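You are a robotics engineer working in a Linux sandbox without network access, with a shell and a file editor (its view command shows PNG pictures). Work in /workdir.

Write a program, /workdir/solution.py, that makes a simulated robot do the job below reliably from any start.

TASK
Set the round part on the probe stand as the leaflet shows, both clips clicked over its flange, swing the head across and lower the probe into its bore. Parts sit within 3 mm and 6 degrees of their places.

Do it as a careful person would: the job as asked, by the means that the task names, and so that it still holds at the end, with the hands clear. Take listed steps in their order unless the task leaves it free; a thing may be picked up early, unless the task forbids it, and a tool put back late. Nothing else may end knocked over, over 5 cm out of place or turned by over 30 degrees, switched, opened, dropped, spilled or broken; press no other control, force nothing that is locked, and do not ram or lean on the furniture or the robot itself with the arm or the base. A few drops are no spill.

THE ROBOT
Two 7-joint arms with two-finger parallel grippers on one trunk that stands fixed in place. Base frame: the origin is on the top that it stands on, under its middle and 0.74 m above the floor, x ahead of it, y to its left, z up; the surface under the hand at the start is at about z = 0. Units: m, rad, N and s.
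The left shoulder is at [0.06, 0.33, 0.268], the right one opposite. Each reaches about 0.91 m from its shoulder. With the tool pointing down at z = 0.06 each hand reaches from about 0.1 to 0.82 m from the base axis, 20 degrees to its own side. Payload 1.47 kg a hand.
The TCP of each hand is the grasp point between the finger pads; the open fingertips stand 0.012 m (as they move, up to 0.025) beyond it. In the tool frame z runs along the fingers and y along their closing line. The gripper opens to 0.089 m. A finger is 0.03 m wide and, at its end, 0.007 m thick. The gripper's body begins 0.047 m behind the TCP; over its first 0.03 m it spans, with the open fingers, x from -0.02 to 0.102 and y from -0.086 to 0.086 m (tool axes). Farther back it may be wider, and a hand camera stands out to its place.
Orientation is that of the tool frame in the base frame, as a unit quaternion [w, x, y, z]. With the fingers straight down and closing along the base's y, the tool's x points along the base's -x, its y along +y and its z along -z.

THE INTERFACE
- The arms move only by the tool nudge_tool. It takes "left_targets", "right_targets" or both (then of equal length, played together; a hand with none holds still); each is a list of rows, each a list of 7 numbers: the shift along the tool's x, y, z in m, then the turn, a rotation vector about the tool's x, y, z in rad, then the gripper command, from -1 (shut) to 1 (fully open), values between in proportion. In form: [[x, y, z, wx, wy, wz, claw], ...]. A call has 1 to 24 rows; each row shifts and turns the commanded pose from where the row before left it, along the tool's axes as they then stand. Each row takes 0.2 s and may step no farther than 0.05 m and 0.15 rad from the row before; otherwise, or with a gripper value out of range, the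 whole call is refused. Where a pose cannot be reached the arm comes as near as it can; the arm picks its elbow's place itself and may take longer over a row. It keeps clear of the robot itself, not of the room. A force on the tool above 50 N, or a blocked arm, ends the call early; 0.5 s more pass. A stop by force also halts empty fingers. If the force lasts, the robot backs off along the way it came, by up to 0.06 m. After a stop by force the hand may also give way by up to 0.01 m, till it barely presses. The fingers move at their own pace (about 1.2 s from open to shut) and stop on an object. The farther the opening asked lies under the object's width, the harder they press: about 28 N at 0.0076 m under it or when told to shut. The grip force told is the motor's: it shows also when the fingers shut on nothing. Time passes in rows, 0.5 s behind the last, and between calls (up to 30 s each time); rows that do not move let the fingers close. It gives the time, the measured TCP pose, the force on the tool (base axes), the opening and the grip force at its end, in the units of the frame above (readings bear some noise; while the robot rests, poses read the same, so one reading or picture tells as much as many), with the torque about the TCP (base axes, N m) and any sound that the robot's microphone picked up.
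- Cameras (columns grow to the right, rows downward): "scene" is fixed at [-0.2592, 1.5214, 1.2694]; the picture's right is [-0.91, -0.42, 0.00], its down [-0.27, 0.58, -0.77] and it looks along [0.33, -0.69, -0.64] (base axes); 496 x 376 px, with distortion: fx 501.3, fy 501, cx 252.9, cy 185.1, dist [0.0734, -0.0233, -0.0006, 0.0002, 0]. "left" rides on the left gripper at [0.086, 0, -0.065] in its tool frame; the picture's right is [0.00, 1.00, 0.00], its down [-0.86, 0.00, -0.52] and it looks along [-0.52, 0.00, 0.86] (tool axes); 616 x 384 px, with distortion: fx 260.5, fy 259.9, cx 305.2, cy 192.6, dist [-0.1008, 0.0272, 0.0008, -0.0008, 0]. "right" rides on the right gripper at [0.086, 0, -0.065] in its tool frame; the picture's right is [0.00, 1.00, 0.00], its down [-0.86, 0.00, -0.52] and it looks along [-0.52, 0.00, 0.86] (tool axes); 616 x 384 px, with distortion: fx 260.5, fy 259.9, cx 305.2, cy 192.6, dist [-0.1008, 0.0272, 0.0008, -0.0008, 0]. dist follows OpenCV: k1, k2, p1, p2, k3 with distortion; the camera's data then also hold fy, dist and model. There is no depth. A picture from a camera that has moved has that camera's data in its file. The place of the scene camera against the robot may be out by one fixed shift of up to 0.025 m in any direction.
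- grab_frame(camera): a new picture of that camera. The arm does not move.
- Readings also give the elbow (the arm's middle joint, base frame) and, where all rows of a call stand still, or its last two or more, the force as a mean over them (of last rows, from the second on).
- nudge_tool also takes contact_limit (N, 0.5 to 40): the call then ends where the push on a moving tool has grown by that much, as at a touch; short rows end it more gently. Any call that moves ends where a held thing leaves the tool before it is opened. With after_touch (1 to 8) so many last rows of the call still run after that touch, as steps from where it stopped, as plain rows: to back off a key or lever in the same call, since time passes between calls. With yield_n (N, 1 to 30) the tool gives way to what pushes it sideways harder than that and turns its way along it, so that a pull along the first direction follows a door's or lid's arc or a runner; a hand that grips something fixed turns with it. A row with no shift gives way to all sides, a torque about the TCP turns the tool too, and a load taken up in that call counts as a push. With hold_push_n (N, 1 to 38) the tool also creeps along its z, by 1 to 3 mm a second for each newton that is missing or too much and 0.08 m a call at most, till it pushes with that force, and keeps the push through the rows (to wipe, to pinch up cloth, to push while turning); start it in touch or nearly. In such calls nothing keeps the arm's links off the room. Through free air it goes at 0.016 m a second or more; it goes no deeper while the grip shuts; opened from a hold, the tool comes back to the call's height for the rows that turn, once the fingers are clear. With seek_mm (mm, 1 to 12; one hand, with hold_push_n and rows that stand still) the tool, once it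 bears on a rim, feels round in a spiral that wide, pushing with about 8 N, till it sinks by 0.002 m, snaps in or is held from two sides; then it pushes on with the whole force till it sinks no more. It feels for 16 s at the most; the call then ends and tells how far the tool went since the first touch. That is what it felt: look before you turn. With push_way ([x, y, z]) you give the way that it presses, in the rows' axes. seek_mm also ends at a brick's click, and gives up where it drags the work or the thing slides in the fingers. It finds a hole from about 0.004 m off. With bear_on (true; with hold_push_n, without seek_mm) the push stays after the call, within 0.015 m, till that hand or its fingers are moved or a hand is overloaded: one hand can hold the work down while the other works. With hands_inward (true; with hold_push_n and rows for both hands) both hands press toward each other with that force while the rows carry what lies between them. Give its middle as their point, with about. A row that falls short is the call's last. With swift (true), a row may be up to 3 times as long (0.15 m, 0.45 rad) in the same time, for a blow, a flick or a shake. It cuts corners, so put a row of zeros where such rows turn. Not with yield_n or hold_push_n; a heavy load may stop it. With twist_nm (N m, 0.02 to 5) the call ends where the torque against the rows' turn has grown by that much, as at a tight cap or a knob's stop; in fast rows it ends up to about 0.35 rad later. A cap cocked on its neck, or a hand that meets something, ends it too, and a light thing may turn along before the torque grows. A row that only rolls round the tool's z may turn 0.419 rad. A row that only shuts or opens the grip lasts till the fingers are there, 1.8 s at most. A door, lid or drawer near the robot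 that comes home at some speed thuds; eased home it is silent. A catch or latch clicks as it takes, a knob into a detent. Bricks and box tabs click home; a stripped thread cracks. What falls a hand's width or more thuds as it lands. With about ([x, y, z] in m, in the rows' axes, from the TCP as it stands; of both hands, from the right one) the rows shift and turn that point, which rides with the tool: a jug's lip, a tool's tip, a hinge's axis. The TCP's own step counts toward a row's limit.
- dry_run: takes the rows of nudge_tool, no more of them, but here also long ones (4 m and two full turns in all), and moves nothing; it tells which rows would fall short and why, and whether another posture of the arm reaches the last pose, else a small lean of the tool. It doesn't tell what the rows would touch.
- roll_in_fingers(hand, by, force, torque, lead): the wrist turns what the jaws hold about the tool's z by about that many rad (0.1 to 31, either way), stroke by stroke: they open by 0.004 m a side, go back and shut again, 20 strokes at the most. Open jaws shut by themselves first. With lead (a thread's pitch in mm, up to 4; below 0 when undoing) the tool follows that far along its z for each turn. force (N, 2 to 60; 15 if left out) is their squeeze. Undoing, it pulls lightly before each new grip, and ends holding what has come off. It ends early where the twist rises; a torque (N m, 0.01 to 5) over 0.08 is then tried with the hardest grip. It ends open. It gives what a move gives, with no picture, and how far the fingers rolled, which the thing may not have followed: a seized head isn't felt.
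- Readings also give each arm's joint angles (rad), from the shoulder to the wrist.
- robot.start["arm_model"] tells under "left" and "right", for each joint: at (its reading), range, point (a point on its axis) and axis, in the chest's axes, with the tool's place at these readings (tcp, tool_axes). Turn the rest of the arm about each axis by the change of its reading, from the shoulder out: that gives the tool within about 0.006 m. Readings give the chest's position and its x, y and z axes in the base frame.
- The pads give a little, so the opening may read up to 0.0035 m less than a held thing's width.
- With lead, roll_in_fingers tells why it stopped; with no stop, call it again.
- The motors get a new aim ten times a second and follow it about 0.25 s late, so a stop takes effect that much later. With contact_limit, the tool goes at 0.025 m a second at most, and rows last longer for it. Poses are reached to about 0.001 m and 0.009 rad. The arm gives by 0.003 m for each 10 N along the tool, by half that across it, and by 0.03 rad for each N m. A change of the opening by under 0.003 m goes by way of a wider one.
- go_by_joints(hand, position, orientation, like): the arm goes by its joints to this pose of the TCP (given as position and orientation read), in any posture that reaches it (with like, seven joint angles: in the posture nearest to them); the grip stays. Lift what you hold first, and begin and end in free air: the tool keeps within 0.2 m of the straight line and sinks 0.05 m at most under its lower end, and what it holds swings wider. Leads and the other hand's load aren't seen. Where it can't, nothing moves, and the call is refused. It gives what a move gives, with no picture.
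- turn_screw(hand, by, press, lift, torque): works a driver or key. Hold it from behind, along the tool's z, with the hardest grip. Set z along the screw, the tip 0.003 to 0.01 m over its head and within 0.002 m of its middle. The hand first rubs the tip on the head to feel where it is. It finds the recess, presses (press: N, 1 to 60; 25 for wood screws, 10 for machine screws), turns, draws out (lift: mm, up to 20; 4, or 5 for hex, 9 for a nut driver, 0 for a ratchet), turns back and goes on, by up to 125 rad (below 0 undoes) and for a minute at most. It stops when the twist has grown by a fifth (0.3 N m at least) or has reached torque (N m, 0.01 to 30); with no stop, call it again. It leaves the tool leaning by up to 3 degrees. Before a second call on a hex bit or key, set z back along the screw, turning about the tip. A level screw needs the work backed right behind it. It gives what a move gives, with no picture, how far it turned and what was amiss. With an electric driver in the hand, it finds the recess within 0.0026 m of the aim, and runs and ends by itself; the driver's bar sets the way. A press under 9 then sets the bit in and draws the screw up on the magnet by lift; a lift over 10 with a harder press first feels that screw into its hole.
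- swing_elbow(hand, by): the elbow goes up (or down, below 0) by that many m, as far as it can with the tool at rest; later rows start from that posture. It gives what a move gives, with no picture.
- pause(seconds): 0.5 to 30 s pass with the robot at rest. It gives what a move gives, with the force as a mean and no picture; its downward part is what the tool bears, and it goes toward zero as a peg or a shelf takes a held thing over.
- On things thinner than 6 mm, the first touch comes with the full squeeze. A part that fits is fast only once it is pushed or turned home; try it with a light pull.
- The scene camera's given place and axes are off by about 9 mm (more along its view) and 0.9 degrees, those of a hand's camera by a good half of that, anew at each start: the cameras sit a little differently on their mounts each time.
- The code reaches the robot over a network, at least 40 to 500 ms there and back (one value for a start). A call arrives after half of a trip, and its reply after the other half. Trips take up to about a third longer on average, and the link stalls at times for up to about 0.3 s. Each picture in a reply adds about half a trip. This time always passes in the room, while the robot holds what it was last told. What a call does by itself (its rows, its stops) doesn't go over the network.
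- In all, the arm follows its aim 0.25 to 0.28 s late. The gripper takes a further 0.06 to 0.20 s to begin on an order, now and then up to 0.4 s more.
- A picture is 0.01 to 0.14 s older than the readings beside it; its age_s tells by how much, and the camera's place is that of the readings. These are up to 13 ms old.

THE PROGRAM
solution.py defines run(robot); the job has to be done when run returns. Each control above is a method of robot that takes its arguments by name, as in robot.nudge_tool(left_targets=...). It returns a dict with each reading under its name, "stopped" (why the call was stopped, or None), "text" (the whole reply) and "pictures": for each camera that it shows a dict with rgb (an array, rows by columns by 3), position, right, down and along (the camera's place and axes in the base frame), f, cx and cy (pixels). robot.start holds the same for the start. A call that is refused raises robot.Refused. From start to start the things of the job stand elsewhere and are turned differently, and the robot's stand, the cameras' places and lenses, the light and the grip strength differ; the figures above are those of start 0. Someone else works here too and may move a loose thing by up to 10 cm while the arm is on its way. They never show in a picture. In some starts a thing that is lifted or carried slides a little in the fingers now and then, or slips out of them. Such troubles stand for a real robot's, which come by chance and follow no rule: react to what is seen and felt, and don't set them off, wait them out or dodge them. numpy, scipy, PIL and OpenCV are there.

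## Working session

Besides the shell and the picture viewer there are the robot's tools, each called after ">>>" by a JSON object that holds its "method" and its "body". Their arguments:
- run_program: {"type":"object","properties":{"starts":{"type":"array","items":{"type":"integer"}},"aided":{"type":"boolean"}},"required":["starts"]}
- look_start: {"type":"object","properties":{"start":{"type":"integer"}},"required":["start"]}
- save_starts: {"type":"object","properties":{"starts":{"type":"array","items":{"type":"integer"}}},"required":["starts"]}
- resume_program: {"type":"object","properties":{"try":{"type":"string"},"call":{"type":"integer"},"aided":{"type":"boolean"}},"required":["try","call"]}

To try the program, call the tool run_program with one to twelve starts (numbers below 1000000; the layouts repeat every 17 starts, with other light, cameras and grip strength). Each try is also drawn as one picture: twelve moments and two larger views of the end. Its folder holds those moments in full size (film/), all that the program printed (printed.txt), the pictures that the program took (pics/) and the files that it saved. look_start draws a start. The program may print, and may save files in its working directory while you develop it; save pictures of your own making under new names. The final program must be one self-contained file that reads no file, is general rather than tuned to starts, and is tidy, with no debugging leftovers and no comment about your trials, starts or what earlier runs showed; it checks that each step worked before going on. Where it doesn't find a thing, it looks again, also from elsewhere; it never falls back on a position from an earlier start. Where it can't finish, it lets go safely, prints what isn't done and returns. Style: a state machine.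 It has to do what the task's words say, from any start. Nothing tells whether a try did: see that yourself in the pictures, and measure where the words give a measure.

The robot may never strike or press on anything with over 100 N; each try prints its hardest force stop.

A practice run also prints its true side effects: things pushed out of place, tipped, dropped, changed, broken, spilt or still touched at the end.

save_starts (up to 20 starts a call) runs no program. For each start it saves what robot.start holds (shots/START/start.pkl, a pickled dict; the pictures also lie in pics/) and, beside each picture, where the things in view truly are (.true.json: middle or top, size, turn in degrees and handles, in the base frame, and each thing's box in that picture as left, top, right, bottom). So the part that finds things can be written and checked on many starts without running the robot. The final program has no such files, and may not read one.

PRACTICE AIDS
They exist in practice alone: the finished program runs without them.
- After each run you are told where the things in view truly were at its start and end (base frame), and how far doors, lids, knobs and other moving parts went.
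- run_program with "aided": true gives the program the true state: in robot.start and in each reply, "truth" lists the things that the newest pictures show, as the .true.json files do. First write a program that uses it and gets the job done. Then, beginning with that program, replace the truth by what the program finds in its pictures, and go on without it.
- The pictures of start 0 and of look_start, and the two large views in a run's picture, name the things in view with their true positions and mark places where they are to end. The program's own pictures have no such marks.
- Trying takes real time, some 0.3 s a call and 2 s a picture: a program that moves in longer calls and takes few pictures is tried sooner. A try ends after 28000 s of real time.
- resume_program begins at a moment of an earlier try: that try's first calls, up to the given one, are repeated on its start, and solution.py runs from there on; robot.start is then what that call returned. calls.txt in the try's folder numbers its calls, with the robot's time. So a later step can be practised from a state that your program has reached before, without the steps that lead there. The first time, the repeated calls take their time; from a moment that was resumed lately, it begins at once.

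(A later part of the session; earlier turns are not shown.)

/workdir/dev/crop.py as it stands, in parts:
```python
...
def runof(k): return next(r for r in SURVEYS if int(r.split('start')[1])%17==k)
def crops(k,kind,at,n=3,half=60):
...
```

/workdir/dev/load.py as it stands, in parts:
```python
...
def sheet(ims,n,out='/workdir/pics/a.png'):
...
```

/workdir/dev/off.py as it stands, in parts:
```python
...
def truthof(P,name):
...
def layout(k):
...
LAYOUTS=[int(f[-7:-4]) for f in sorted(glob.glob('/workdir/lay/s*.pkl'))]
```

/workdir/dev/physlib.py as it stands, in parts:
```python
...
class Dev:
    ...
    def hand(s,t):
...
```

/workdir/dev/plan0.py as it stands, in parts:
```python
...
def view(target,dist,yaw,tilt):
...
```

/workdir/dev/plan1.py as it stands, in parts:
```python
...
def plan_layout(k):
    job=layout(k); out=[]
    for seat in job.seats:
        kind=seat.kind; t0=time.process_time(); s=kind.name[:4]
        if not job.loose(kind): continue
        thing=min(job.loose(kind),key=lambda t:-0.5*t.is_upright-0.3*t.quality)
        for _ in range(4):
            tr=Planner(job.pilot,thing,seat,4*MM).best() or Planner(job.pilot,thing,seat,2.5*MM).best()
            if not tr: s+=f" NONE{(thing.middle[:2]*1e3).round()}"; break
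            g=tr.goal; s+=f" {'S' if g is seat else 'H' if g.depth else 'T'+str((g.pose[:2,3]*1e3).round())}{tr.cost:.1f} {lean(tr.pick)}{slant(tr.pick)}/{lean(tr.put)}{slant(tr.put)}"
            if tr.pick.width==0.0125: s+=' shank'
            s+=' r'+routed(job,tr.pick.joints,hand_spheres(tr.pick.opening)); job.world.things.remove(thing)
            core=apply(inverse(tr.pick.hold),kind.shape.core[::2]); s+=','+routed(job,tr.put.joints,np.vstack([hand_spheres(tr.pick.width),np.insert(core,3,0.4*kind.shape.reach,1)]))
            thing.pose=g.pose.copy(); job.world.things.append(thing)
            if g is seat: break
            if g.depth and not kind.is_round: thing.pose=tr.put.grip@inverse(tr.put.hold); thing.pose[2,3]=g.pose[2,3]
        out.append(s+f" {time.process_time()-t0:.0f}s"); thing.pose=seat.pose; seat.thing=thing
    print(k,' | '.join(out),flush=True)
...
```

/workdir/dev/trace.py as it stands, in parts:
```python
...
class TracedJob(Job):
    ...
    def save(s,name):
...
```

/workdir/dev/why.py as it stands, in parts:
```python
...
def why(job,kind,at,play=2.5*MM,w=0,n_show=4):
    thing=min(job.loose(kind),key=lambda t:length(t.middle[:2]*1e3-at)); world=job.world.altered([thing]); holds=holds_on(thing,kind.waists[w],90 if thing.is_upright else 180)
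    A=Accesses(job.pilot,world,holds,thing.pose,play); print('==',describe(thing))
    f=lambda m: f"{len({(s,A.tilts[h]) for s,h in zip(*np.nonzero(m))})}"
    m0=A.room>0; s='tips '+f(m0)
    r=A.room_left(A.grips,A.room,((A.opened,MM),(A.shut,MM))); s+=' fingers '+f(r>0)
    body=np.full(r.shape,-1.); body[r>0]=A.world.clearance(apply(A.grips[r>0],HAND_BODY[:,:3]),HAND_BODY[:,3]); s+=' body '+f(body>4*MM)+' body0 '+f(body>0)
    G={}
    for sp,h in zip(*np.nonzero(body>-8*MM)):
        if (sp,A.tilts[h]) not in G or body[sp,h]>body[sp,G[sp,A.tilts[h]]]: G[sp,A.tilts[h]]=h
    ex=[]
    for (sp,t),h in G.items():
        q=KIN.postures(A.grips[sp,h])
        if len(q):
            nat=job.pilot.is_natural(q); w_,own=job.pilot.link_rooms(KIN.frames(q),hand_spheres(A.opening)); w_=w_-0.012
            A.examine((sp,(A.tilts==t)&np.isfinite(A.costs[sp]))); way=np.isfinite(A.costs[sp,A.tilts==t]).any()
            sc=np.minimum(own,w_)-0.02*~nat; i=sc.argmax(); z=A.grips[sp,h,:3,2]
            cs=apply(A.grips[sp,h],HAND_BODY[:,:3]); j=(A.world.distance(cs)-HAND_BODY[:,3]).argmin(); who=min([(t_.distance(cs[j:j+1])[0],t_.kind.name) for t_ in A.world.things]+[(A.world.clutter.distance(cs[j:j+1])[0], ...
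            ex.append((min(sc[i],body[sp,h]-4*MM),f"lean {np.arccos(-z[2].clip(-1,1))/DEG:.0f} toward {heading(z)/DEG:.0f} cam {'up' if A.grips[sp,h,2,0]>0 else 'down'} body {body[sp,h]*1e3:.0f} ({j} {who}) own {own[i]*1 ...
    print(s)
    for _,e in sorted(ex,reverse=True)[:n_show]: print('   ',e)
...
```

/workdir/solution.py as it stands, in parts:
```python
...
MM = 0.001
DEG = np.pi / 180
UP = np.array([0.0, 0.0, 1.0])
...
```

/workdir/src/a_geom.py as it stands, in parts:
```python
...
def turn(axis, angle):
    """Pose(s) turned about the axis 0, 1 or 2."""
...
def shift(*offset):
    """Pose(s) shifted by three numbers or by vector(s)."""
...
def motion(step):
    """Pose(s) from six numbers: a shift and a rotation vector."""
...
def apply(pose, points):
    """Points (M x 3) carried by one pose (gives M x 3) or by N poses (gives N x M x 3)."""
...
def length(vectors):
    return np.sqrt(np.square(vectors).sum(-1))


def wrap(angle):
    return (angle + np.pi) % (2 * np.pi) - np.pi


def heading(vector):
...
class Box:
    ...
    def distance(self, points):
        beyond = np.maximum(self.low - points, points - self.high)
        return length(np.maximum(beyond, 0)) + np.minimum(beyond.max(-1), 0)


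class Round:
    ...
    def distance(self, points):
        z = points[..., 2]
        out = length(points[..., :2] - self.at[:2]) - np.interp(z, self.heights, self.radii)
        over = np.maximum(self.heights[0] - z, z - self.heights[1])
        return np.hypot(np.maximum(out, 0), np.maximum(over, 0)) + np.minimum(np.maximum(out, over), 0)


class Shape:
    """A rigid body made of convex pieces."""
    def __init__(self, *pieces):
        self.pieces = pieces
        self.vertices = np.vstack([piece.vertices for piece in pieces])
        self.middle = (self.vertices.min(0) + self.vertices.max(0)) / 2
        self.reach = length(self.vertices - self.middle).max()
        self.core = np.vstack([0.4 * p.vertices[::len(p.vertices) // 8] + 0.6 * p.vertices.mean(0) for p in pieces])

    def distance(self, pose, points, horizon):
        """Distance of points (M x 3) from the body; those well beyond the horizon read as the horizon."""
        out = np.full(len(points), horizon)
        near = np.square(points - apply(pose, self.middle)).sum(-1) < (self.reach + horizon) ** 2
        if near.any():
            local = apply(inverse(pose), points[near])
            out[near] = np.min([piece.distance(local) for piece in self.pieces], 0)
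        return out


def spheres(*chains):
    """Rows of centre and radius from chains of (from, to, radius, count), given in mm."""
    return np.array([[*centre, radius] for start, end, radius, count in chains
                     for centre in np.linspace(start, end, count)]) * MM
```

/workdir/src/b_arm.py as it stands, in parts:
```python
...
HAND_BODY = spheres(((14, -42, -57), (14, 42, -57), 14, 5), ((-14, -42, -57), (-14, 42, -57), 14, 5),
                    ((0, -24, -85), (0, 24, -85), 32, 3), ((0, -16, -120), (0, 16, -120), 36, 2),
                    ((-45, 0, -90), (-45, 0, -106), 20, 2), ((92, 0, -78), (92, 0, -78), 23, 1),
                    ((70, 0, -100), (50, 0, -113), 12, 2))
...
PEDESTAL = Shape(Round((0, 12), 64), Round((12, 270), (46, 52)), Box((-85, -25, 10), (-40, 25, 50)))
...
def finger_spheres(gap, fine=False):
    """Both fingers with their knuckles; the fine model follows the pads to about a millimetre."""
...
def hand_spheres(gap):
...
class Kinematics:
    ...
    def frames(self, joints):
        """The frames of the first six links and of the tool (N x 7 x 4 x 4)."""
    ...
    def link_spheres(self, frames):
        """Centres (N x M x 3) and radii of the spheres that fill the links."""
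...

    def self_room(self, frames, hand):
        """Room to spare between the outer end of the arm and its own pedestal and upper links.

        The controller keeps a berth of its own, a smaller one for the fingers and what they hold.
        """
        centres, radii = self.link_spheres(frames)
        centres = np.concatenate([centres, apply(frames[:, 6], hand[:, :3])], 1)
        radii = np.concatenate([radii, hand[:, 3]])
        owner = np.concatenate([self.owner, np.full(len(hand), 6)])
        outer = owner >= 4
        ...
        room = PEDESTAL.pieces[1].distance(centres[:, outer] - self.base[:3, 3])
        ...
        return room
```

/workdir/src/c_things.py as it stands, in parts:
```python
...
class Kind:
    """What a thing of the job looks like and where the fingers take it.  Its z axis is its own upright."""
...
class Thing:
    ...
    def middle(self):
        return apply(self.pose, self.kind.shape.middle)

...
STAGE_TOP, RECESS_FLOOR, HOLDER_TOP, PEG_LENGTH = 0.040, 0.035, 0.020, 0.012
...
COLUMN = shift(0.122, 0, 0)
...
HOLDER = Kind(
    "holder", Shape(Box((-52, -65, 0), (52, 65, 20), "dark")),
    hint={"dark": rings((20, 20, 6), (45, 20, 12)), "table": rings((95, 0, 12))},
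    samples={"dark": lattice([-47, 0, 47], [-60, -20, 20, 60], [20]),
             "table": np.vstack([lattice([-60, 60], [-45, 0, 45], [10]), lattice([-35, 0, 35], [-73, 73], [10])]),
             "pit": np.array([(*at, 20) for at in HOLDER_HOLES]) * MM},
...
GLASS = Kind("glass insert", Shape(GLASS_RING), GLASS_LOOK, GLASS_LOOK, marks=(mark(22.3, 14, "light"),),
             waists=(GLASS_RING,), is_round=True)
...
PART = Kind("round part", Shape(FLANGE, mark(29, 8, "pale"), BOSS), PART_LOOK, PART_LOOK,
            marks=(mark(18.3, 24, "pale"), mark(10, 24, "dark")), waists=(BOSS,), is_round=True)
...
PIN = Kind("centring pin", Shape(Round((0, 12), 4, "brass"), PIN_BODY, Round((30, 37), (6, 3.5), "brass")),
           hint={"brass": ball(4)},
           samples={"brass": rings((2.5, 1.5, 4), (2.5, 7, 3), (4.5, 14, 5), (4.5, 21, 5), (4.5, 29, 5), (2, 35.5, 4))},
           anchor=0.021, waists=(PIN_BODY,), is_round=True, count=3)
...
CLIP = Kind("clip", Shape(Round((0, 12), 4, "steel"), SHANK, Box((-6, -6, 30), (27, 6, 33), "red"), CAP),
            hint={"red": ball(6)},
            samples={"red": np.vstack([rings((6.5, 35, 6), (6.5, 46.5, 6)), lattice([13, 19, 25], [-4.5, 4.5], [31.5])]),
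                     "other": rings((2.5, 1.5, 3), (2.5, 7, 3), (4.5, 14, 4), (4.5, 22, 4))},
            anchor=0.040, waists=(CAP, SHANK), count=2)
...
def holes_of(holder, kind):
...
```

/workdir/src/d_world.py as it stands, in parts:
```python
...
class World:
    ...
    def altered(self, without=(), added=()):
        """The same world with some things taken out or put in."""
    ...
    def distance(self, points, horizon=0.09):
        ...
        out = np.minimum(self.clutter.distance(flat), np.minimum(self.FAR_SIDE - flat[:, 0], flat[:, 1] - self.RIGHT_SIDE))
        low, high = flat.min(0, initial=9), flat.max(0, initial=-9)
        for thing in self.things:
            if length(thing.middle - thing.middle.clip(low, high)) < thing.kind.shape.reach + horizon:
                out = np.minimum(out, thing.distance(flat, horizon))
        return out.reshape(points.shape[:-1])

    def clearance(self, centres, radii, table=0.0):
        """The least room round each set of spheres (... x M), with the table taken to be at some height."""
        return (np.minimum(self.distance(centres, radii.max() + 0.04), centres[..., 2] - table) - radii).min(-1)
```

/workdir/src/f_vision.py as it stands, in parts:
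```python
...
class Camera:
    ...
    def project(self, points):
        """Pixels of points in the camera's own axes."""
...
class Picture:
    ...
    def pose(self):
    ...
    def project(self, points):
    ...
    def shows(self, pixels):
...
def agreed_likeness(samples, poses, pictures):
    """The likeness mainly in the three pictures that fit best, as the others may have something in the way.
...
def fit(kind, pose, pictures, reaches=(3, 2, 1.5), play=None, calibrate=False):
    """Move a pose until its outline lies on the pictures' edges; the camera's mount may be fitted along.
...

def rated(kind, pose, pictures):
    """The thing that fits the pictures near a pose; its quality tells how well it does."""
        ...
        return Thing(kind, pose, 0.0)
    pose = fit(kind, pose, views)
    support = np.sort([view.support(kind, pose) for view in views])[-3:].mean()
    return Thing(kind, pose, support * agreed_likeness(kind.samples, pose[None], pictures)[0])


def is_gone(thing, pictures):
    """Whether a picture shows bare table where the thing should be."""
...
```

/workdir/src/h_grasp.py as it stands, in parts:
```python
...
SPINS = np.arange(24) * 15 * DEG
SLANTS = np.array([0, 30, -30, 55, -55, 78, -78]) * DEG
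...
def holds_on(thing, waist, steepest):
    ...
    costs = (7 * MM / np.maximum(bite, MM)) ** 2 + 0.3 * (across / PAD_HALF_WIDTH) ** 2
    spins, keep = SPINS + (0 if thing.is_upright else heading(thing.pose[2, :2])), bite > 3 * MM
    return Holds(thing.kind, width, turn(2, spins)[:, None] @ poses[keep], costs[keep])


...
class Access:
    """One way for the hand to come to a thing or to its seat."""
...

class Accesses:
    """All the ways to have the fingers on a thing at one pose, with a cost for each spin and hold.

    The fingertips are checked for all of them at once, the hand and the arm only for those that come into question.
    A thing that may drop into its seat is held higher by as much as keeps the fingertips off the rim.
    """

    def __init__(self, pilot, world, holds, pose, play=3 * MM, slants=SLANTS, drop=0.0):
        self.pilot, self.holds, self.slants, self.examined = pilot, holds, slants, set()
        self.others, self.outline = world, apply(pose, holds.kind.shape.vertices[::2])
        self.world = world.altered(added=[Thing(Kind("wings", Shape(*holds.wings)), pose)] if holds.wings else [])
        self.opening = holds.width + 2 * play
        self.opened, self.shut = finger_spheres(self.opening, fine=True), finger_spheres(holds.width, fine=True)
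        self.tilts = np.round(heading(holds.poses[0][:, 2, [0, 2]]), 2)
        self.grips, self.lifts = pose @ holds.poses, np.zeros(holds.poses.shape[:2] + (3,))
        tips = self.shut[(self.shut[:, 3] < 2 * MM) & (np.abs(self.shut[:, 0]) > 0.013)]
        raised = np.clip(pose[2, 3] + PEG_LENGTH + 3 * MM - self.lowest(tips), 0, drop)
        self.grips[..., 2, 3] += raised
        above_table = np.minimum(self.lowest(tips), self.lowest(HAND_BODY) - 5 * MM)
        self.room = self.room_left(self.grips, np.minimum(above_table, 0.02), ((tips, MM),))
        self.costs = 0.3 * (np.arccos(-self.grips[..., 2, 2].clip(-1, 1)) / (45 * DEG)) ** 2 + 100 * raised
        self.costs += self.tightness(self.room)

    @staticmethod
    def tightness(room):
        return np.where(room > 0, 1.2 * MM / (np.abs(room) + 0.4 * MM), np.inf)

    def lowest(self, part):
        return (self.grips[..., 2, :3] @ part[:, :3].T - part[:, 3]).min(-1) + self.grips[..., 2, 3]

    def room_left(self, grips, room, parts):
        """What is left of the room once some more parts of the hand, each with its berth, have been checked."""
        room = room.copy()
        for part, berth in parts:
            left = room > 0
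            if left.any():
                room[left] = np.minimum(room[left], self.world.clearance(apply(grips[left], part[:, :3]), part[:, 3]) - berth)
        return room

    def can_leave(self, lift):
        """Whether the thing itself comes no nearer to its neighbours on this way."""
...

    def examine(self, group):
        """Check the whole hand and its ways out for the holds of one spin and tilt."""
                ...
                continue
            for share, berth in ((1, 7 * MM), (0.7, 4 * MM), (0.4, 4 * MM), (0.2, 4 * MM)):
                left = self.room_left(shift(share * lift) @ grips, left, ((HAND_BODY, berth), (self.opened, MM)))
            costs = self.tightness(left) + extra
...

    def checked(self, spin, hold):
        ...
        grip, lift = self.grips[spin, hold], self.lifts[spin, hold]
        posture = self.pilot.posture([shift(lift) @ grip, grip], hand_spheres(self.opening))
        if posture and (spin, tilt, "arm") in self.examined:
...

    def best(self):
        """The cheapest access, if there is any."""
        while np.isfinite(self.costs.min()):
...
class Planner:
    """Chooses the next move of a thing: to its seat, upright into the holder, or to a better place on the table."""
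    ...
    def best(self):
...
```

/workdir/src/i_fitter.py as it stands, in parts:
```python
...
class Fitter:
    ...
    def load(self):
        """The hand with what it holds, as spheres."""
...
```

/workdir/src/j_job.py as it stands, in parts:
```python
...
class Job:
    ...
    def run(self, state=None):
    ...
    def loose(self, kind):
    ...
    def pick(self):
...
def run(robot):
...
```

```bash
cd /workdir; python - <<'E'
p='src/f_vision.py'; s=open(p).read()
s=s.replace('''def rated(kind, pose, pictures):''','''def settled(kind, pose, pictures):
    """A pose that is about on the table is set right onto it, squarely if it is nearly so, and fitted there."""
    axis = pose[:3, 2] * (UP if pose[2, 2] > np.cos(8 * DEG) else 1 - UP if kind.is_round and abs(pose[2, 2]) < 0.15 else 1)
    middle = apply(pose, kind.shape.middle)
    square = shift(middle) @ motion([0, 0, 0, *np.cross(pose[:3, 2], axis / length(axis))]) @ shift(-middle) @ pose
    lowest = apply(square, kind.shape.vertices)[:, 2].min()
    if abs(lowest) > 4 * MM:
        return pose
    x, y, z = square[:3, :3]
    play = block_diag(np.array([x, y, 0 * z]) * 3 * MM, np.array([0 * x, 0 * y, z]) * 4 * DEG)
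    return fit(kind, shift(0, 0, -lowest) @ square, pictures, (2, 1.5), play)


def rated(kind, pose, pictures):''')
s=s.replace('''    pose = fit(kind, pose, views)
    support = np.sort([view.support(kind, pose) for view in views])[-3:].mean()
    return Thing(kind, pose, support * agreed_likeness(kind.samples, pose[None], pictures)[0])''','''    pose = fit(kind, pose, views)
    support = np.sort([view.support(kind, pose) for view in views])[-3:].mean()
    return Thing(kind, settled(kind, pose, views), support * agreed_likeness(kind.samples, pose[None], pictures)[0])''')
open(p,'w').write(s)

p='src/b_arm.py'; s=open(p).read()
i=s.index('    def self_room(')
s=s[:i]+'''    def pedestal_room(self, centres, radii):
        return (PEDESTAL.pieces[1].distance(centres - self.base[:3, 3]) - radii).min(-1)

    def hand_room(self, poses, hand):
        """Room to spare between the hand and the pedestal.  The controller keeps a berth, less for the fingers."""
        return self.pedestal_room(apply(poses, hand[:, :3]), hand[:, 3] + np.where(hand[:, 2] > -0.03, 0.014, 0.024))

    def self_room(self, frames, hand):
        """Room to spare between the outer end of the arm and its own pedestal and upper links."""
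        centres, radii = self.link_spheres(frames)
        wrist = self.owner >= 4
        room = np.minimum(self.hand_room(frames[:, 6], hand), self.pedestal_room(centres[:, wrist], radii[wrist] + 0.028))
        centres = np.concatenate([centres, apply(frames[:, 6], hand[:, :3])], 1)
        radii = np.concatenate([radii, hand[:, 3]])
        owner = np.concatenate([self.owner, np.full(len(hand), 6)])
        for first, second in ((owner <= 2, owner >= 4), (owner == 3, owner == 6)):
            a, b = centres[:, first], centres[:, second]
            square = (a * a).sum(-1)[:, :, None] + (b * b).sum(-1)[:, None] - 2 * a @ b.transpose(0, 2, 1)
            room = np.minimum(room, (np.sqrt(square) - radii[first, None] - radii[second]).min((1, 2)) - 0.03)
        return room
'''
open(p,'w').write(s)

p='src/h_grasp.py'; s=open(p).read()
s=s.replace('''            for share, berth in ((1, 7 * MM), (0.7, 4 * MM), (0.4, 4 * MM), (0.2, 4 * MM)):
''','''            for share in (0, 1):
                left = np.where(self.pilot.kinematics.hand_room(shift(share * lift) @ grips, self.hand) > MM, left, 0)
            for share, berth in ((1, 7 * MM), (0.7, 4 * MM), (0.4, 4 * MM), (0.2, 4 * MM)):
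''')
s=s.replace('''        self.opening = holds.width + 2 * play
''','''        self.opening = holds.width + 2 * play
        self.hand = hand_spheres(self.opening)
''')
s=s.replace("[shift(lift) @ grip, grip], hand_spheres(self.opening))","[shift(lift) @ grip, grip], self.hand)")
open(p,'w').write(s)
E
cat > t.py <<'E'
exec(open('/workdir/dev/crop.py').read().split("if __name__")[0])
import os
for k in LAYOUTS:
    job=layout(k)
    if k==4: P=[]
    else: r=runof(k); P=load(sorted(glob.glob(f'/workdir/runs/{r}/v*.pkl')),job.lookout.camera)
    E=[]
    for t in job.world.things[4:]:
        V=[p for p in P[10:] if length(p.eye-t.middle)<0.3 and p.shows(p.project(t.middle[None]))[0] and not is_gone(t,[p])] if t.kind is not HOLDER else P[4:]
        old=t.middle
        if len(V)>=2:
            n=rated(t.kind,t.pose,V)
            if n.quality>0.4: t.pose=n.pose
            nm={CLIP:'stage clip',PIN:'centring pin',PART:'round part',GLASS:'glass insert'}.get(t.kind)
            if nm and truthof(P,nm):
                tr=np.array(min(truthof(P,nm),key=lambda x:length(np.array(x['centre'])-t.middle))['centre']); E.append((length((old-tr)[:2])*1e3,length((t.middle-tr)[:2])*1e3))
        elif t.is_upright: t.pose=shift(*t.pose[:2,3],0)@turn(2,heading(t.pose[:,0]))
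    print(k,np.round(E,1).T.tolist())
    job.start=job.lookout.robot.start; job.lookout.robot.calls=k; os.chdir('/workdir/lay'); job.save('choose')
E
export OMP_NUM_THREADS=1; cp -r lay /tmp/lay_old; python t.py
```

```text
0 [[1.0, 0.1, 0.3, 0.8, 0.2, 0.2, 1.7], [1.0, 0.2, 0.0, 0.8, 0.2, 0.1, 1.2]]
1 [[0.9, 1.5, 0.6, 0.4, 0.7, 1.1, 0.3], [0.9, 1.4, 0.6, 0.4, 0.8, 1.0, 0.3]]
2 [[1.4, 0.8, 0.7, 0.8, 0.9, 1.2, 0.8], [1.3, 0.9, 0.5, 0.8, 0.7, 1.3, 0.6]]
3 [[0.8, 0.4, 0.3, 1.5, 0.8, 1.3, 1.4], [0.9, 0.4, 0.5, 1.4, 0.5, 1.2, 1.5]]
4 []
5 [[0.8, 1.1, 0.3, 1.2, 0.3, 1.4, 0.1], [0.7, 0.6, 0.2, 1.2, 0.2, 1.4, 0.5]]
6 [[0.4, 0.8, 0.8, 0.5, 0.3, 1.1, 0.6], [0.5, 0.7, 0.8, 0.6, 0.3, 1.3, 1.7]]
7 [[1.7, 1.2, 0.3, 1.7, 0.7, 2.0, 2.2], [1.4, 1.1, 0.2, 1.9, 0.8, 0.9, 1.7]]
8 [[1.1, 0.8, 0.7, 0.5, 0.8, 0.7], [1.5, 0.9, 0.8, 0.6, 0.9, 0.6]]
9 [[0.7, 0.5, 0.9, 0.3, 1.0, 0.5, 1.1], [0.6, 0.5, 0.8, 0.3, 1.0, 0.5, 1.0]]
11 [[1.1, 1.8, 0.9, 1.0, 0.6, 1.1, 0.4], [1.0, 1.3, 0.8, 1.0, 0.6, 1.1, 0.3]]
12 [[0.0, 0.8, 0.5, 0.9, 0.9, 0.8, 0.4], [0.1, 0.7, 0.4, 0.7, 0.9, 0.8, 0.5]]
13 [[0.2, 1.7, 1.3, 0.7, 0.8, 0.5, 1.4], [0.4, 1.3, 1.5, 0.9, 0.9, 0.7, 1.3]]
14 [[0.5, 0.7, 1.2, 0.7, 0.9, 0.3, 0.9], [0.6, 0.6, 1.2, 0.6, 0.9, 0.4, 0.8]]
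15 [[0.6, 0.4, 0.2, 0.4, 0.7, 0.7, 0.7], [0.6, 0.6, 0.2, 0.7, 0.6, 0.7, 0.8]]
16 [[1.3, 1.1, 1.7, 1.1, 0.8, 1.2, 1.4], [1.2, 0.9, 1.3, 0.9, 1.0, 1.2, 1.4]]
```

```bash
cd /workdir; python - <<'E'
p='dev/plan1.py'; s=open(p).read()
s=s.replace('''            tr=Planner(job.pilot,thing,seat,4*MM).best() or Planner(job.pilot,thing,seat,2.5*MM).best()
''','''            for ang,play in ((0,4),(0,2.5),(40,4)):
                job.head.pose=job.stand.pose@COLUMN@turn(2,ang*DEG); t1=time.process_time(); tr=Planner(job.pilot,thing,seat,play*MM).best()
                if tr: s+=(f' @{ang}' if ang else '')+(' tight' if play<4 else '')+f' p{time.process_time()-t1:.0f}s'; break
''')
open(p,'w').write(s)
E
export OMP_NUM_THREADS=1; (python dev/plan1.py 0 1 5 8 9 11 12 3 > /tmp/a 2>&1 &  python dev/plan1.py 6 13 14 15 16 4 > /tmp/b 2>&1 &) ; sleep 500; cat /tmp/a /tmp/b
```

```text
0 glas p3s T[144. 648.]2.9 40/40 r2,3 p1s S4.0 0/0 r1,2 5s | cent p4s S3.7 60/60F r2,5 5s | cent p2s S1.0 0/0 r4,3 2s | cent NONE[161. 370.] 9s | roun p6s S1.7 10/10 r1,2 6s | clip p4s S3.7 4/90 r2,3 4s | clip p16s T[145. 628.]4.4 22F/22 r4,3 p8s H4.1 8/80 r2,3 p22s S1.9 20/20 r1,3 49s
1 glas p8s S5.0 0/0F r1,3(218n) 8s | cent p12s S1.8 20/20F r3,3 13s | cent p15s S1.7 30/30 r2,2 16s | cent p7s S1.3 20/20 r2,3 8s | roun @40 p8s S2.2 30/30 r3,6 14s | clip p7s H4.9 8F/80 r4,3(161n) p37s S2.1 10/10 r2,3 47s | clip p18s T[351.  12.]1.9 4/4 shank r2,2 p7s H3.9 6/80 r2,3 p26s S1.5 10/10 r2,2 51s
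5 glas p6s S6.7 60/60 r2,2 7s | cent p21s S2.9 30/30F r1,4 22s | cent p15s S1.4 20/20 r2,3 16s | cent p15s S1.3 20/20 r1,3 15s | roun p2s S4.0 40~55F/40 r5(288n),5(188n) 6s | clip p26s T[417. 110.]1.8 2/2 shank r2,2 p15s H4.3 58/30 r2,2 p36s S2.0 10/10 r1,3 79s | clip p19s T[417. 110.]2.1 7/7 shank r2,2 p11s H4.0 7/80 r2,3 p25s S1.5 10/10 r2,2 56s
8 cent p4s S1.0 0/0 r1,3 4s | cent p5s S3.7 38F/20 r4,3 7s | cent NONE[271. 348.] 8s | roun p2s S1.3 0/0 r2,2 2s | clip p3s S4.7 2F/90 r2,3 4s | clip p7s H4.5 9/80 r3,3 p18s S1.6 0/0 r2,2 26s
6 glas p7s S5.6 20/20 r2,4 7s | cent p31s S1.9 20/20F r2,4 32s | cent p10s S1.4 0/0F r2,2 10s | cent p5s S1.8 20/20 r2,3 6s | roun @40 p4s S1.9 30/30 r4(168n),5(162n) 10s | clip p17s T[406.  85.]1.9 2/2 r3,2 p8s H4.3 58/30 r2,3 p24s S1.6 0/0 r1,3 51s | clip p19s H3.7 43~42/40 r3(153n),4(331n) p20s S1.5 10/10 r1,2 41s
13 glas p2s T[ 36. 636.]7.7 40/40 r2,3 p1s S4.0 0/0 r2,2 3s | cent p14s S1.3 20/20 r1,2 14s | cent p4s S5.6 10/80 r3,3 5s | cent p5s S7.4 60/30 r3(193n),2 7s | roun p4s S1.4 0/0 r1,3 4s | clip p12s H5.8 7/80 r3,3 p19s S1.6 0/0 r2,3 32s | clip p14s T[368. 219.]1.7 2/2 shank r3,3 p8s H3.9 8/80 r1,3 p17s S1.9 20/20 r1,2 40s
14 glas p10s S5.5 20/20 r2,3 10s | cent p8s S2.4 20/20F r2,4(181n) 9s | cent p6s S1.9 40/40 r3(182n),3 7s | cent p14s S1.3 20/20 r1,3 15s | roun p8s S1.8 10/10 r3,3 9s | clip p16s H4.2 57/30 r2,2 p36s S2.0 20/20 r1,4 53s | clip p13s H5.2 8F/80 r3,4 p25s S1.6 10/10 r2,2 39s
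```

```bash
cd /workdir; sleep 120; tail -n +5 /tmp/a; tail -n +4 /tmp/b; cat > t.py <<'E'
__name__='x'; exec(open('/workdir/dev/why.py').read())
why(layout(0),PIN,(161,370)); why(layout(8),PIN,(271,348))
import cProfile,pstats
job=layout(1); t=job.loose(CLIP)[0]; t.pose=holes_of(job.loose(HOLDER)[0],CLIP)[1].pose
def f(): print(Planner(job.pilot,t,job.seats[-1],4*MM).best().cost)
cProfile.run('f()','/tmp/p'); pstats.Stats('/tmp/p').sort_stats('cumtime').print_stats(24)
E
OMP_NUM_THREADS=1 python t.py | cut -c1-170 | grep -v '^$'
```

```text
9 glas p2s S6.5 60/60 r3,4(219n) 3s | cent p12s S1.5 30/30 r1,3 13s | cent p3s S1.3 20/20 r1,3 3s | cent p8s S1.1 10/10 r2,2 8s | roun p6s S1.8 20/20 r1,2 6s | clip p11s T[124. 664.]3.1 11F/11 r4(186n),3 p6s H4.2 9/80 r2,3 p19s S1.7 0/0 r2,3 37s | clip p15s T[384. 166.]2.3 2/2 r5(277n),5(658n) p5s H4.7 8/80 r2,3 p19s S1.5 0/0 r2,2 45s
15 glas p1s S4.0 0/0 r2,3 1s | cent p20s S1.4 30/30 r1,2 20s | cent p1s S1.0 0/0 r3,3 2s | cent p12s S1.4 30/30 r1,2 12s | roun @40 p8s S1.9 30/30 r5(176n),4(227n) 17s | clip p11s T[407. 335.]1.9 2/2 r3,2 p4s S4.1 58/30 r2,3 15s | clip p9s H5.2 9/80 r1,3 p19s S1.6 10/10 r2,2 28s
16 glas p1s S4.7 0/0 r1,2 2s | cent p10s S2.6 30/30F r2,4(165n) 11s | cent p9s S1.5 0/0F r3,2 10s | cent p12s S1.9 30/30 r2,3 13s | roun p4s S1.9 30/30 r2,2 5s | clip p4s S4.0 3/90 r5,3(154n) 5s | clip p8s H4.7 9/80 r4,3 p23s S1.7 10/10 r2,2 32s
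== centring pin q0.86 mid [160.8 370.1   6. ] tilt 90.0 axis 121 x -149/-35
tips 26 fingers 10 body 7 body0 7
    lean 50 toward 121 cam up body 13 (15 holder) own -5 links 28 nat True way False room 1.1 q [ 2.3  0.8 -1.4  3.   0.5  1.1  2.2]
    lean 40 toward 121 cam up body 20 (0 pedestal) own -10 links 28 nat True way False room 0.3 q [ 0.2 -0.3  0.3  3.1 -0.4  1.   2.8]
    lean 60 toward 121 cam up body -6 (15 holder) own -2 links 13 nat True way False room 1.6 q [-0.1  1.1  0.8  2.5  2.3 -1.3  0.7]
    lean 40 toward 121 cam down body -7 (17 holder) own -10 links 28 nat True way False room 0.3 q [ 0.4 -0.3  0.   3.1 -0.5  1.  -0.2]
== centring pin q0.74 mid [271.1 347.8   6. ] tilt 90.0 axis -104 x 166/-63
tips 26 fingers 0 body 0 body0 0
1.5129550861097893
Wed Dec 23 00:32:19 2026    /tmp/p
         2879861 function calls in 63.172 seconds
   Ordered by: cumulative time
   List reduced from 194 to 24 due to restriction <24>
   ncalls  tottime  percall  cumtime  percall filename:lineno(function)
        1    0.000    0.000   63.172   63.172 {built-in method builtins.exec}
        1    0.000    0.000   63.172   63.172 <string>:1(<module>)
        1    0.001    0.001   63.172   63.172 /workdir/t.py:5(f)
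        1    0.000    0.000   62.398   62.398 /workdir/src/h_grasp.py:181(best)
        1    0.000    0.000   62.398   62.398 /workdir/src/h_grasp.py:187(onward)
        1    0.187    0.187   61.790   61.790 /workdir/src/h_grasp.py:154(best_transfer)
      418    0.046    0.000   61.587    0.147 /workdir/src/h_grasp.py:117(checked)
      302    0.328    0.001   58.065    0.192 /workdir/src/h_grasp.py:95(examine)
     3895    0.955    0.000   57.993    0.015 /workdir/src/d_world.py:76(distance)
     3579    0.232    0.000   56.524    0.016 /workdir/src/d_world.py:86(clearance)
     1568    0.220    0.000   55.991    0.036 /workdir/src/h_grasp.py:81(room_left)
    21027    0.079    0.000   48.686    0.002 /workdir/src/c_things.py:30(distance)
    21027    5.788    0.000   48.607    0.002 /workdir/src/a_geom.py:137(distance)
   252718   25.469    0.000   25.469    0.000 {method 'reduce' of 'numpy.ufunc' objects}
    45807    6.501    0.000   24.315    0.001 /workdir/src/a_geom.py:107(distance)
    53417    0.146    0.000   12.868    0.000 {method 'max' of 'numpy.ndarray' objects}
   144199    0.233    0.000   11.296    0.000 {method 'sum' of 'numpy.ndarray' objects}
   121896    1.626    0.000    9.425    0.000 /workdir/src/a_geom.py:77(length)
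    28417    4.962    0.000    8.914    0.000 /workdir/src/a_geom.py:120(distance)
   138849    4.166    0.000    4.516    0.000 /workdir/src/a_geom.py:69(apply)
     3895    0.494    0.000    4.188    0.001 /workdir/src/d_world.py:50(distance)
```

```bash
cd /workdir; pkill -f plan1.py; python - <<'E'
p='src/a_geom.py'; s=open(p).read()
s=s.replace('''    return np.sqrt(np.square(vectors).sum(-1))''','''    return np.sqrt(np.einsum("...i,...i", vectors, vectors))''')
s=s.replace('''        return length(np.maximum(beyond, 0)) + np.minimum(beyond.max(-1), 0)''','''        most = np.maximum(np.maximum(beyond[..., 0], beyond[..., 1]), beyond[..., 2])
        return length(np.maximum(beyond, 0)) + np.minimum(most, 0)''')
s=s.replace('''        return np.hypot(np.maximum(out, 0), np.maximum(over, 0)) + np.minimum(np.maximum(out, over), 0)''','''        return np.sqrt(np.maximum(out, 0) ** 2 + np.maximum(over, 0) ** 2) + np.minimum(np.maximum(out, over), 0)''')
s=s.replace('''        self.core = np.vstack(''','''        self.bounds = np.array([[piece.vertices.min(0), piece.vertices.max(0)] for piece in pieces])
        self.core = np.vstack(''')
i=s.index('        out = np.full(len(points), horizon)'); j=s.index('def spheres(')
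s=s[:i]+'''        out = np.full(len(points), horizon)
        near = length(points - apply(pose, self.middle)) < self.reach + horizon
        if near.any():
            local = (points[near] - pose[:3, 3]) @ pose[:3, :3]
            low, high = extent(local)
            gaps = length(np.maximum(np.maximum(self.bounds[:, 0] - high, low - self.bounds[:, 1]), 0))
            out[near] = np.min([out[near]] + [p.distance(local) for p, gap in zip(self.pieces, gaps) if gap < horizon], 0)
        return out


'''+s[j:]
s=s.replace('''those well beyond the horizon read as the horizon''','''those beyond the horizon read as the horizon''')
s=s.replace('''def wrap(angle):''','''def extent(points):
    """The lowest and the highest corner of the box round some points (M x 3)."""
    columns = np.ascontiguousarray(points.T)
    return columns.min(1, initial=np.inf), columns.max(1, initial=-np.inf)


def wrap(angle):''')
open(p,'w').write(s)
p='src/d_world.py'; s=open(p).read()
s=s.replace('''        low, high = flat.min(0, initial=9), flat.max(0, initial=-9)
        for thing in self.things:
            if length(thing.middle - thing.middle.clip(low, high)) < thing.kind.shape.reach + horizon:
                out''','''        middles = np.array([thing.middle for thing in self.things])
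        for thing, gap in zip(self.things, length(middles - middles.clip(*extent(flat)))):
            if gap < thing.kind.shape.reach + horizon:
                out''')
s=s.replace("radii.max() + 0.04)","radii.max() + 0.03)")
open(p,'w').write(s)
p='src/c_things.py'; s=open(p).read()
s=s.replace("        return apply(self.pose, self.kind.shape.middle)","        return self.pose[:3, :3] @ self.kind.shape.middle + self.pose[:3, 3]")
open(p,'w').write(s)

p='src/h_grasp.py'; s=open(p).read()
s=s.replace('''    spins, keep = SPINS + (0 if thing.is_upright else heading(thing.pose[2, :2])), bite > 3 * MM
''','''    nearly_level = np.array([-10, -5, 5, 10, 170, 175, 185, 190]) * DEG
    spins = SPINS if thing.is_upright else np.concatenate([SPINS, nearly_level]) + heading(thing.pose[2, :2])
    keep = bite > 3 * MM
''')
i=s.index('class Accesses:'); j=s.index('    def best(self):\n        """The cheapest access')
s=s[:i]+'''class Accesses:
    """All the ways to have the fingers on a thing at one pose, with a cost for each spin and hold.

    The fingertips are checked for all of them at once, the hand and the arm only for those that come into question.
    A thing that may drop into its seat is held higher by as much as keeps the fingertips off the rim.
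    """

    DOUBT = 0.15            # the cost of each check that is still to be made

    def __init__(self, pilot, world, holds, pose, play=3 * MM, slants=SLANTS, drop=0.0):
        self.pilot, self.holds, self.slants, self.opening = pilot, holds, slants, holds.width + 2 * play
        self.others, self.outline = world, apply(pose, holds.kind.shape.vertices[::2])
        self.world = world.altered(added=[Thing(Kind("wings", Shape(*holds.wings)), pose)] if holds.wings else [])
        self.opened, self.shut = finger_spheres(self.opening, fine=True), finger_spheres(holds.width, fine=True)
        self.hand, self.tilts = hand_spheres(self.opening), np.round(heading(holds.poses[0][:, 2, [0, 2]]), 2)
        self.grips, self.lifts = pose @ holds.poses, np.zeros(holds.poses.shape[:2] + (3,))
        self.checks = np.zeros(holds.poses.shape[:2], int)
        tips = self.shut[(self.shut[:, 3] < 2 * MM) & (np.abs(self.shut[:, 0]) > 0.013)]
        raised = np.clip(pose[2, 3] + PEG_LENGTH + 3 * MM - self.lowest(tips), 0, drop)
        self.grips[..., 2, 3] += raised
        above_table = np.minimum(self.lowest(tips), self.lowest(HAND_BODY) - 5 * MM)
        self.room = self.room_left(self.grips, np.minimum(above_table, 0.012), ((tips, MM),))
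        lean = np.arccos(-self.grips[..., 2, 2].clip(-1, 1))
        self.costs = 0.3 * (lean / (45 * DEG)) ** 2 + 100 * raised + self.tightness(self.room) + 3 * self.DOUBT

    @staticmethod
    def tightness(room):
        return np.where(room > 0, 1.2 * MM / (np.abs(room) + 0.4 * MM), np.inf)

    def lowest(self, part):
        return (self.grips[..., 2, :3] @ part[:, :3].T - part[:, 3]).min(-1) + self.grips[..., 2, 3]

    def room_left(self, grips, room, parts):
        """What is left of the room once some more parts of the hand, each with its berth, have been checked."""
        room = room.copy()
        for part, berth in parts:
            left = room > 0
            if left.any():
                room[left] = np.minimum(room[left], self.world.clearance(apply(grips[left], part[:, :3]), part[:, 3]) - berth)
        return room

    def can_leave(self, lift):
        """Whether the thing itself comes no nearer to its neighbours on this way."""
        room = self.others.distance(self.outline + np.linspace(0, 1, 7)[:, None, None] * lift, 0.01).min(1)
        return room.min() > min(room[0] - MM, 4 * MM)

    def body_costs(self, group):
        """What it costs in addition to have room for the gripper's body."""
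        grips, before = self.grips[group], self.room[group]
        room = np.where(self.pilot.kinematics.hand_room(grips, self.hand) > MM, before, 0)
        self.room[group] = self.room_left(grips, room, ((HAND_BODY, 4 * MM),))
        return self.tightness(self.room[group]) - self.tightness(before)

    def way_costs(self, group):
        """What it costs in addition to have room for the fingers and a way out, in the plane between the pads."""
        grips = self.grips[group]
        room = self.room_left(grips, self.room[group], ((self.opened, MM), (self.shut, MM)))
        lifts, best = np.zeros((len(grips), 3)), np.full(len(grips), np.inf)
        level = np.cross(UP, grips[0, :3, 1])
        level /= length(level) + 1e-9
        for slant in self.slants:
            lift = np.cos(slant) * np.cross(grips[0, :3, 1], level) + np.sin(slant) * level
            lift, extra = lift * (0.045 + 0.02 * abs(np.sin(slant))), 0.3 * slant ** 2
            left = np.where(self.tightness(room) + extra < best, room, 0)
            if not (left > 0).any() or lift[2] < 0.01 or not self.can_leave(lift):
                continue
            left[self.pilot.kinematics.hand_room(shift(lift) @ grips, self.hand) < MM] = 0
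            for share, berth in ((1, 7 * MM), (0.7, 4 * MM), (0.4, 4 * MM), (0.2, 4 * MM)):
                left = self.room_left(shift(share * lift) @ grips, left, ((HAND_BODY, berth), (self.opened, MM)))
            costs = self.tightness(left) + extra
            lifts[costs < best], best = lift, np.minimum(costs, best)
        self.lifts[group] = lifts
        return best - self.tightness(self.room[group])

    def checked(self, spin, hold):
        """The access, if all has been checked for it; otherwise one more check is made, for it and its like."""
        grip, lift, done = self.grips[spin, hold], self.lifts[spin, hold], self.checks[spin, hold]
        alike = (self.tilts == self.tilts[hold]) & np.isfinite(self.costs[spin]) & (self.checks[spin] == done)
        if done == 0:
            costs = self.body_costs((spin, alike))
        elif done == 1:
            alike &= length(self.grips[spin, :, :3, 3] - grip[:3, 3]) < 8 * MM
            costs = self.way_costs((spin, alike))
        else:
            posture = self.pilot.posture([shift(lift) @ grip, grip], self.hand)
            if posture and done > 2:
                return Access(grip, lift, posture[1], self.holds.poses[spin, hold], self.holds.width, self.opening)
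            costs = max(posture[0] - 0.5, 0) if posture else np.inf
        self.costs[spin, alike] += costs - self.DOUBT
        self.checks[spin, alike] += 1
        return None

'''+s[j:]
open(p,'w').write(s)
E
cat > t.py <<'E'
exec(open('/workdir/dev/off.py').read())
import cProfile,pstats
job=layout(1); t=job.loose(CLIP)[0]; t.pose=holes_of(job.loose(HOLDER)[0],CLIP)[1].pose
def f():
    print(Planner(job.pilot,t,job.seats[-1],4*MM).best().cost)
    j=layout(0); p=min(j.loose(PIN),key=lambda t:length(t.middle[:2]*1e3-(161,370))); tr=Planner(j.pilot,p,j.seats[1],4*MM).best(); print(tr and (tr.cost,tr.goal.name,tr.pick.grip[:3,2]))
cProfile.run('f()','/tmp/p'); pstats.Stats('/tmp/p').sort_stats('cumtime').print_stats(24)
E
OMP_NUM_THREADS=1 python t.py | cut -c1-170 | grep -v '^$'
```

```text
1.848669143343674
None
Wed Dec 23 00:33:29 2026    /tmp/p
         974761 function calls (974758 primitive calls) in 11.413 seconds
   Ordered by: cumulative time
   List reduced from 285 to 24 due to restriction <24>
   ncalls  tottime  percall  cumtime  percall filename:lineno(function)
        1    0.000    0.000   11.413   11.413 {built-in method builtins.exec}
        1    0.000    0.000   11.413   11.413 <string>:1(<module>)
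        1    0.012    0.012   11.413   11.413 /workdir/t.py:4(f)
     1168    0.105    0.000    7.308    0.006 /workdir/src/h_grasp.py:84(room_left)
        2    0.000    0.000    7.127    3.563 /workdir/src/h_grasp.py:193(best)
     1808    0.070    0.000    6.931    0.004 /workdir/src/d_world.py:86(clearance)
     1926    0.306    0.000    6.899    0.004 /workdir/src/d_world.py:76(distance)
        2    0.000    0.000    6.728    3.364 /workdir/src/h_grasp.py:199(onward)
        7    0.231    0.033    6.357    0.908 /workdir/src/h_grasp.py:166(best_transfer)
      707    0.163    0.000    6.154    0.009 /workdir/src/h_grasp.py:126(checked)
      444    0.214    0.000    5.152    0.012 /workdir/src/h_grasp.py:105(way_costs)
     9189    0.015    0.000    5.086    0.001 /workdir/src/c_things.py:30(distance)
     9189    1.998    0.000    5.071    0.001 /workdir/src/a_geom.py:145(distance)
       10    0.120    0.012    3.585    0.358 /workdir/src/h_grasp.py:61(__init__)
        2    0.000    0.000    3.002    1.501 /workdir/src/h_grasp.py:184(__init__)
        7    0.000    0.000    2.961    0.423 /workdir/src/h_grasp.py:153(accesses_to)
        1    0.000    0.000    1.272    1.272 <string>:22(layout)
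        2    0.018    0.009    1.266    0.633 /workdir/src/d_world.py:42(rebuild)
     1926    0.137    0.000    1.124    0.001 /workdir/src/d_world.py:50(distance)
    26658    0.267    0.000    1.114    0.000 /workdir/src/a_geom.py:77(length)
     3538    0.674    0.000    0.903    0.000 /workdir/src/a_geom.py:113(distance)
        2    0.878    0.439    0.878    0.439 {built-in method scipy.ndimage._nd_image.euclidean_feature_transform}
```

```bash
cd /workdir; python - <<'E'
p='dev/why.py'; s=open(p).read()
s=s.replace("A.examine((sp,(A.tilts==t)&np.isfinite(A.costs[sp]))); way=np.isfinite(A.costs[sp,A.tilts==t]).any()","g=(sp,(A.tilts==t)&np.isfinite(A.costs[sp])); way=np.isfinite(A.way_costs(g)).any(); hr=KIN.hand_room(A.grips[sp,h][None],A.hand)[0]")
s=s.replace("own {own[i]*1e3:.0f}","roll {np.arcsin(A.grips[sp,h,2,1])/DEG:.0f} hand {hr*1e3:.0f} own {own[i]*1e3:.0f}")
open(p,'w').write(s)
E
cat > t.py <<'E'
__name__='x'; exec(open('/workdir/dev/why.py').read()); exec(open('/workdir/dev/crop.py').read())
why(layout(0),PIN,(161,370),n_show=10)
job=layout(0); job.world.things.remove(min(job.loose(CLIP),key=lambda t:t.middle[0])); why(job,PIN,(161,370),n_show=10)
sheet(crops(0,PIN,(161,-148),3,110)+crops(8,PIN,(271,-270),3,110),3)
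E
OMP_NUM_THREADS=1 python t.py | cut -c1-190
```

```text
== centring pin q0.86 mid [160.8 370.1   6. ] tilt 90.0 axis 121 x -149/-35
tips 82 fingers 27 body 21 body0 21
    lean 50 toward 121 cam up body 13 (15 holder) roll -0 hand -5 own -5 links 18 nat True way True room 1.1 q [ 2.3  0.8 -1.4  3.   0.5  1.1  2.2]
    lean 60 toward 118 cam up body -6 (15 holder) roll 5 hand -4 own -4 links 13 nat True way False room 0.3 q [ 0.1  1.   0.7  2.5  2.3 -1.2  0.7]
    lean 40 toward 121 cam up body 20 (0 pedestal) roll -0 hand -10 own -10 links 18 nat True way True room 0.3 q [ 0.2 -0.3  0.3  3.1 -0.4  1.   2.8]
    lean 60 toward 121 cam up body -6 (15 holder) roll -0 hand -2 own -2 links 13 nat True way True room 1.6 q [-0.1  1.1  0.8  2.5  2.3 -1.3  0.7]
    lean 60 toward 124 cam up body -6 (15 holder) roll -5 hand 1 own 0 links 8 nat True way False room 0.3 q [-0.1  1.   0.7  2.5  2.3 -1.3  0.6]
    lean 40 toward 121 cam down body -7 (17 holder) roll -0 hand -10 own -10 links 18 nat True way False room 0.3 q [ 0.4 -0.3  0.   3.1 -0.5  1.  -0.2]
    lean 10 toward -149 cam down body 19 (9 pedestal) roll 10 hand -13 own -14 links 18 nat True way True room 0.9 q [ 1.2  0.  -1.6  2.8 -3.  -0.5  1.6]
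    lean 10 toward -149 cam up body 19 (0 pedestal) roll -10 hand -13 own -14 links 18 nat True way True room 0.9 q [ 1.2  0.  -1.6  2.8 -3.  -0.5 -1.6]
    lean 30 toward 121 cam down body 11 (17 holder) roll -0 hand -15 own -15 links 18 nat True way True room 0.8 q [-1.5 -0.9  1.7  2.8 -2.5 -0.7  1.6]
    lean 30 toward 121 cam up body 14 (0 pedestal) roll -0 hand -15 own -15 links 18 nat True way True room 0.8 q [ 1.6  0.6 -1.3  2.8 -2.7 -0.6 -1.2]
== centring pin q0.86 mid [160.8 370.1   6. ] tilt 90.0 axis 121 x -149/-35
tips 82 fingers 27 body 21 body0 21
    lean 50 toward 121 cam up body 13 (15 holder) roll -0 hand -5 own -5 links 18 nat True way True room 1.1 q [ 2.3  0.8 -1.4  3.   0.5  1.1  2.2]
    lean 60 toward 118 cam up body -6 (15 holder) roll 5 hand -4 own -4 links 13 nat True way False room 0.3 q [ 0.1  1.   0.7  2.5  2.3 -1.2  0.7]
    lean 40 toward 121 cam up body 20 (0 pedestal) roll -0 hand -10 own -10 links 18 nat True way True room 0.3 q [ 0.2 -0.3  0.3  3.1 -0.4  1.   2.8]
    lean 60 toward 121 cam up body -6 (15 holder) roll -0 hand -2 own -2 links 13 nat True way True room 1.6 q [-0.1  1.1  0.8  2.5  2.3 -1.3  0.7]
    lean 60 toward 124 cam up body -6 (15 holder) roll -5 hand 1 own 0 links 8 nat True way False room 0.3 q [-0.1  1.   0.7  2.5  2.3 -1.3  0.6]
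    lean 40 toward 121 cam down body -7 (17 holder) roll -0 hand -10 own -10 links 18 nat True way True room 0.3 q [ 0.4 -0.3  0.   3.1 -0.5  1.  -0.2]
    lean 10 toward -149 cam down body 19 (9 pedestal) roll 10 hand -13 own -14 links 18 nat True way True room 0.9 q [ 1.2  0.  -1.6  2.8 -3.  -0.5  1.6]
    lean 10 toward -149 cam up body 19 (0 pedestal) roll -10 hand -13 own -14 links 18 nat True way True room 0.9 q [ 1.2  0.  -1.6  2.8 -3.  -0.5 -1.6]
    lean 30 toward 121 cam down body 11 (17 holder) roll -0 hand -15 own -15 links 18 nat True way True room 0.8 q [-1.5 -0.9  1.7  2.8 -2.5 -0.7  1.6]
    lean 30 toward 121 cam up body 14 (0 pedestal) roll -0 hand -15 own -15 links 18 nat True way True room 0.8 q [ 1.6  0.6 -1.3  2.8 -2.7 -0.6 -1.2]
0 centring pin q0.86 mid [160.8 370.1   6. ] tilt 90.0 axis 121 x -149/-35 [([0.16, 0.37, 0.006], [0.012, 0.012, 0.037])]
8 centring pin q0.74 mid [271.1 347.8   6. ] tilt 90.0 axis -104 x 166/-63 [([0.272, 0.348, 0.006], [0.012, 0.012, 0.037])]
```

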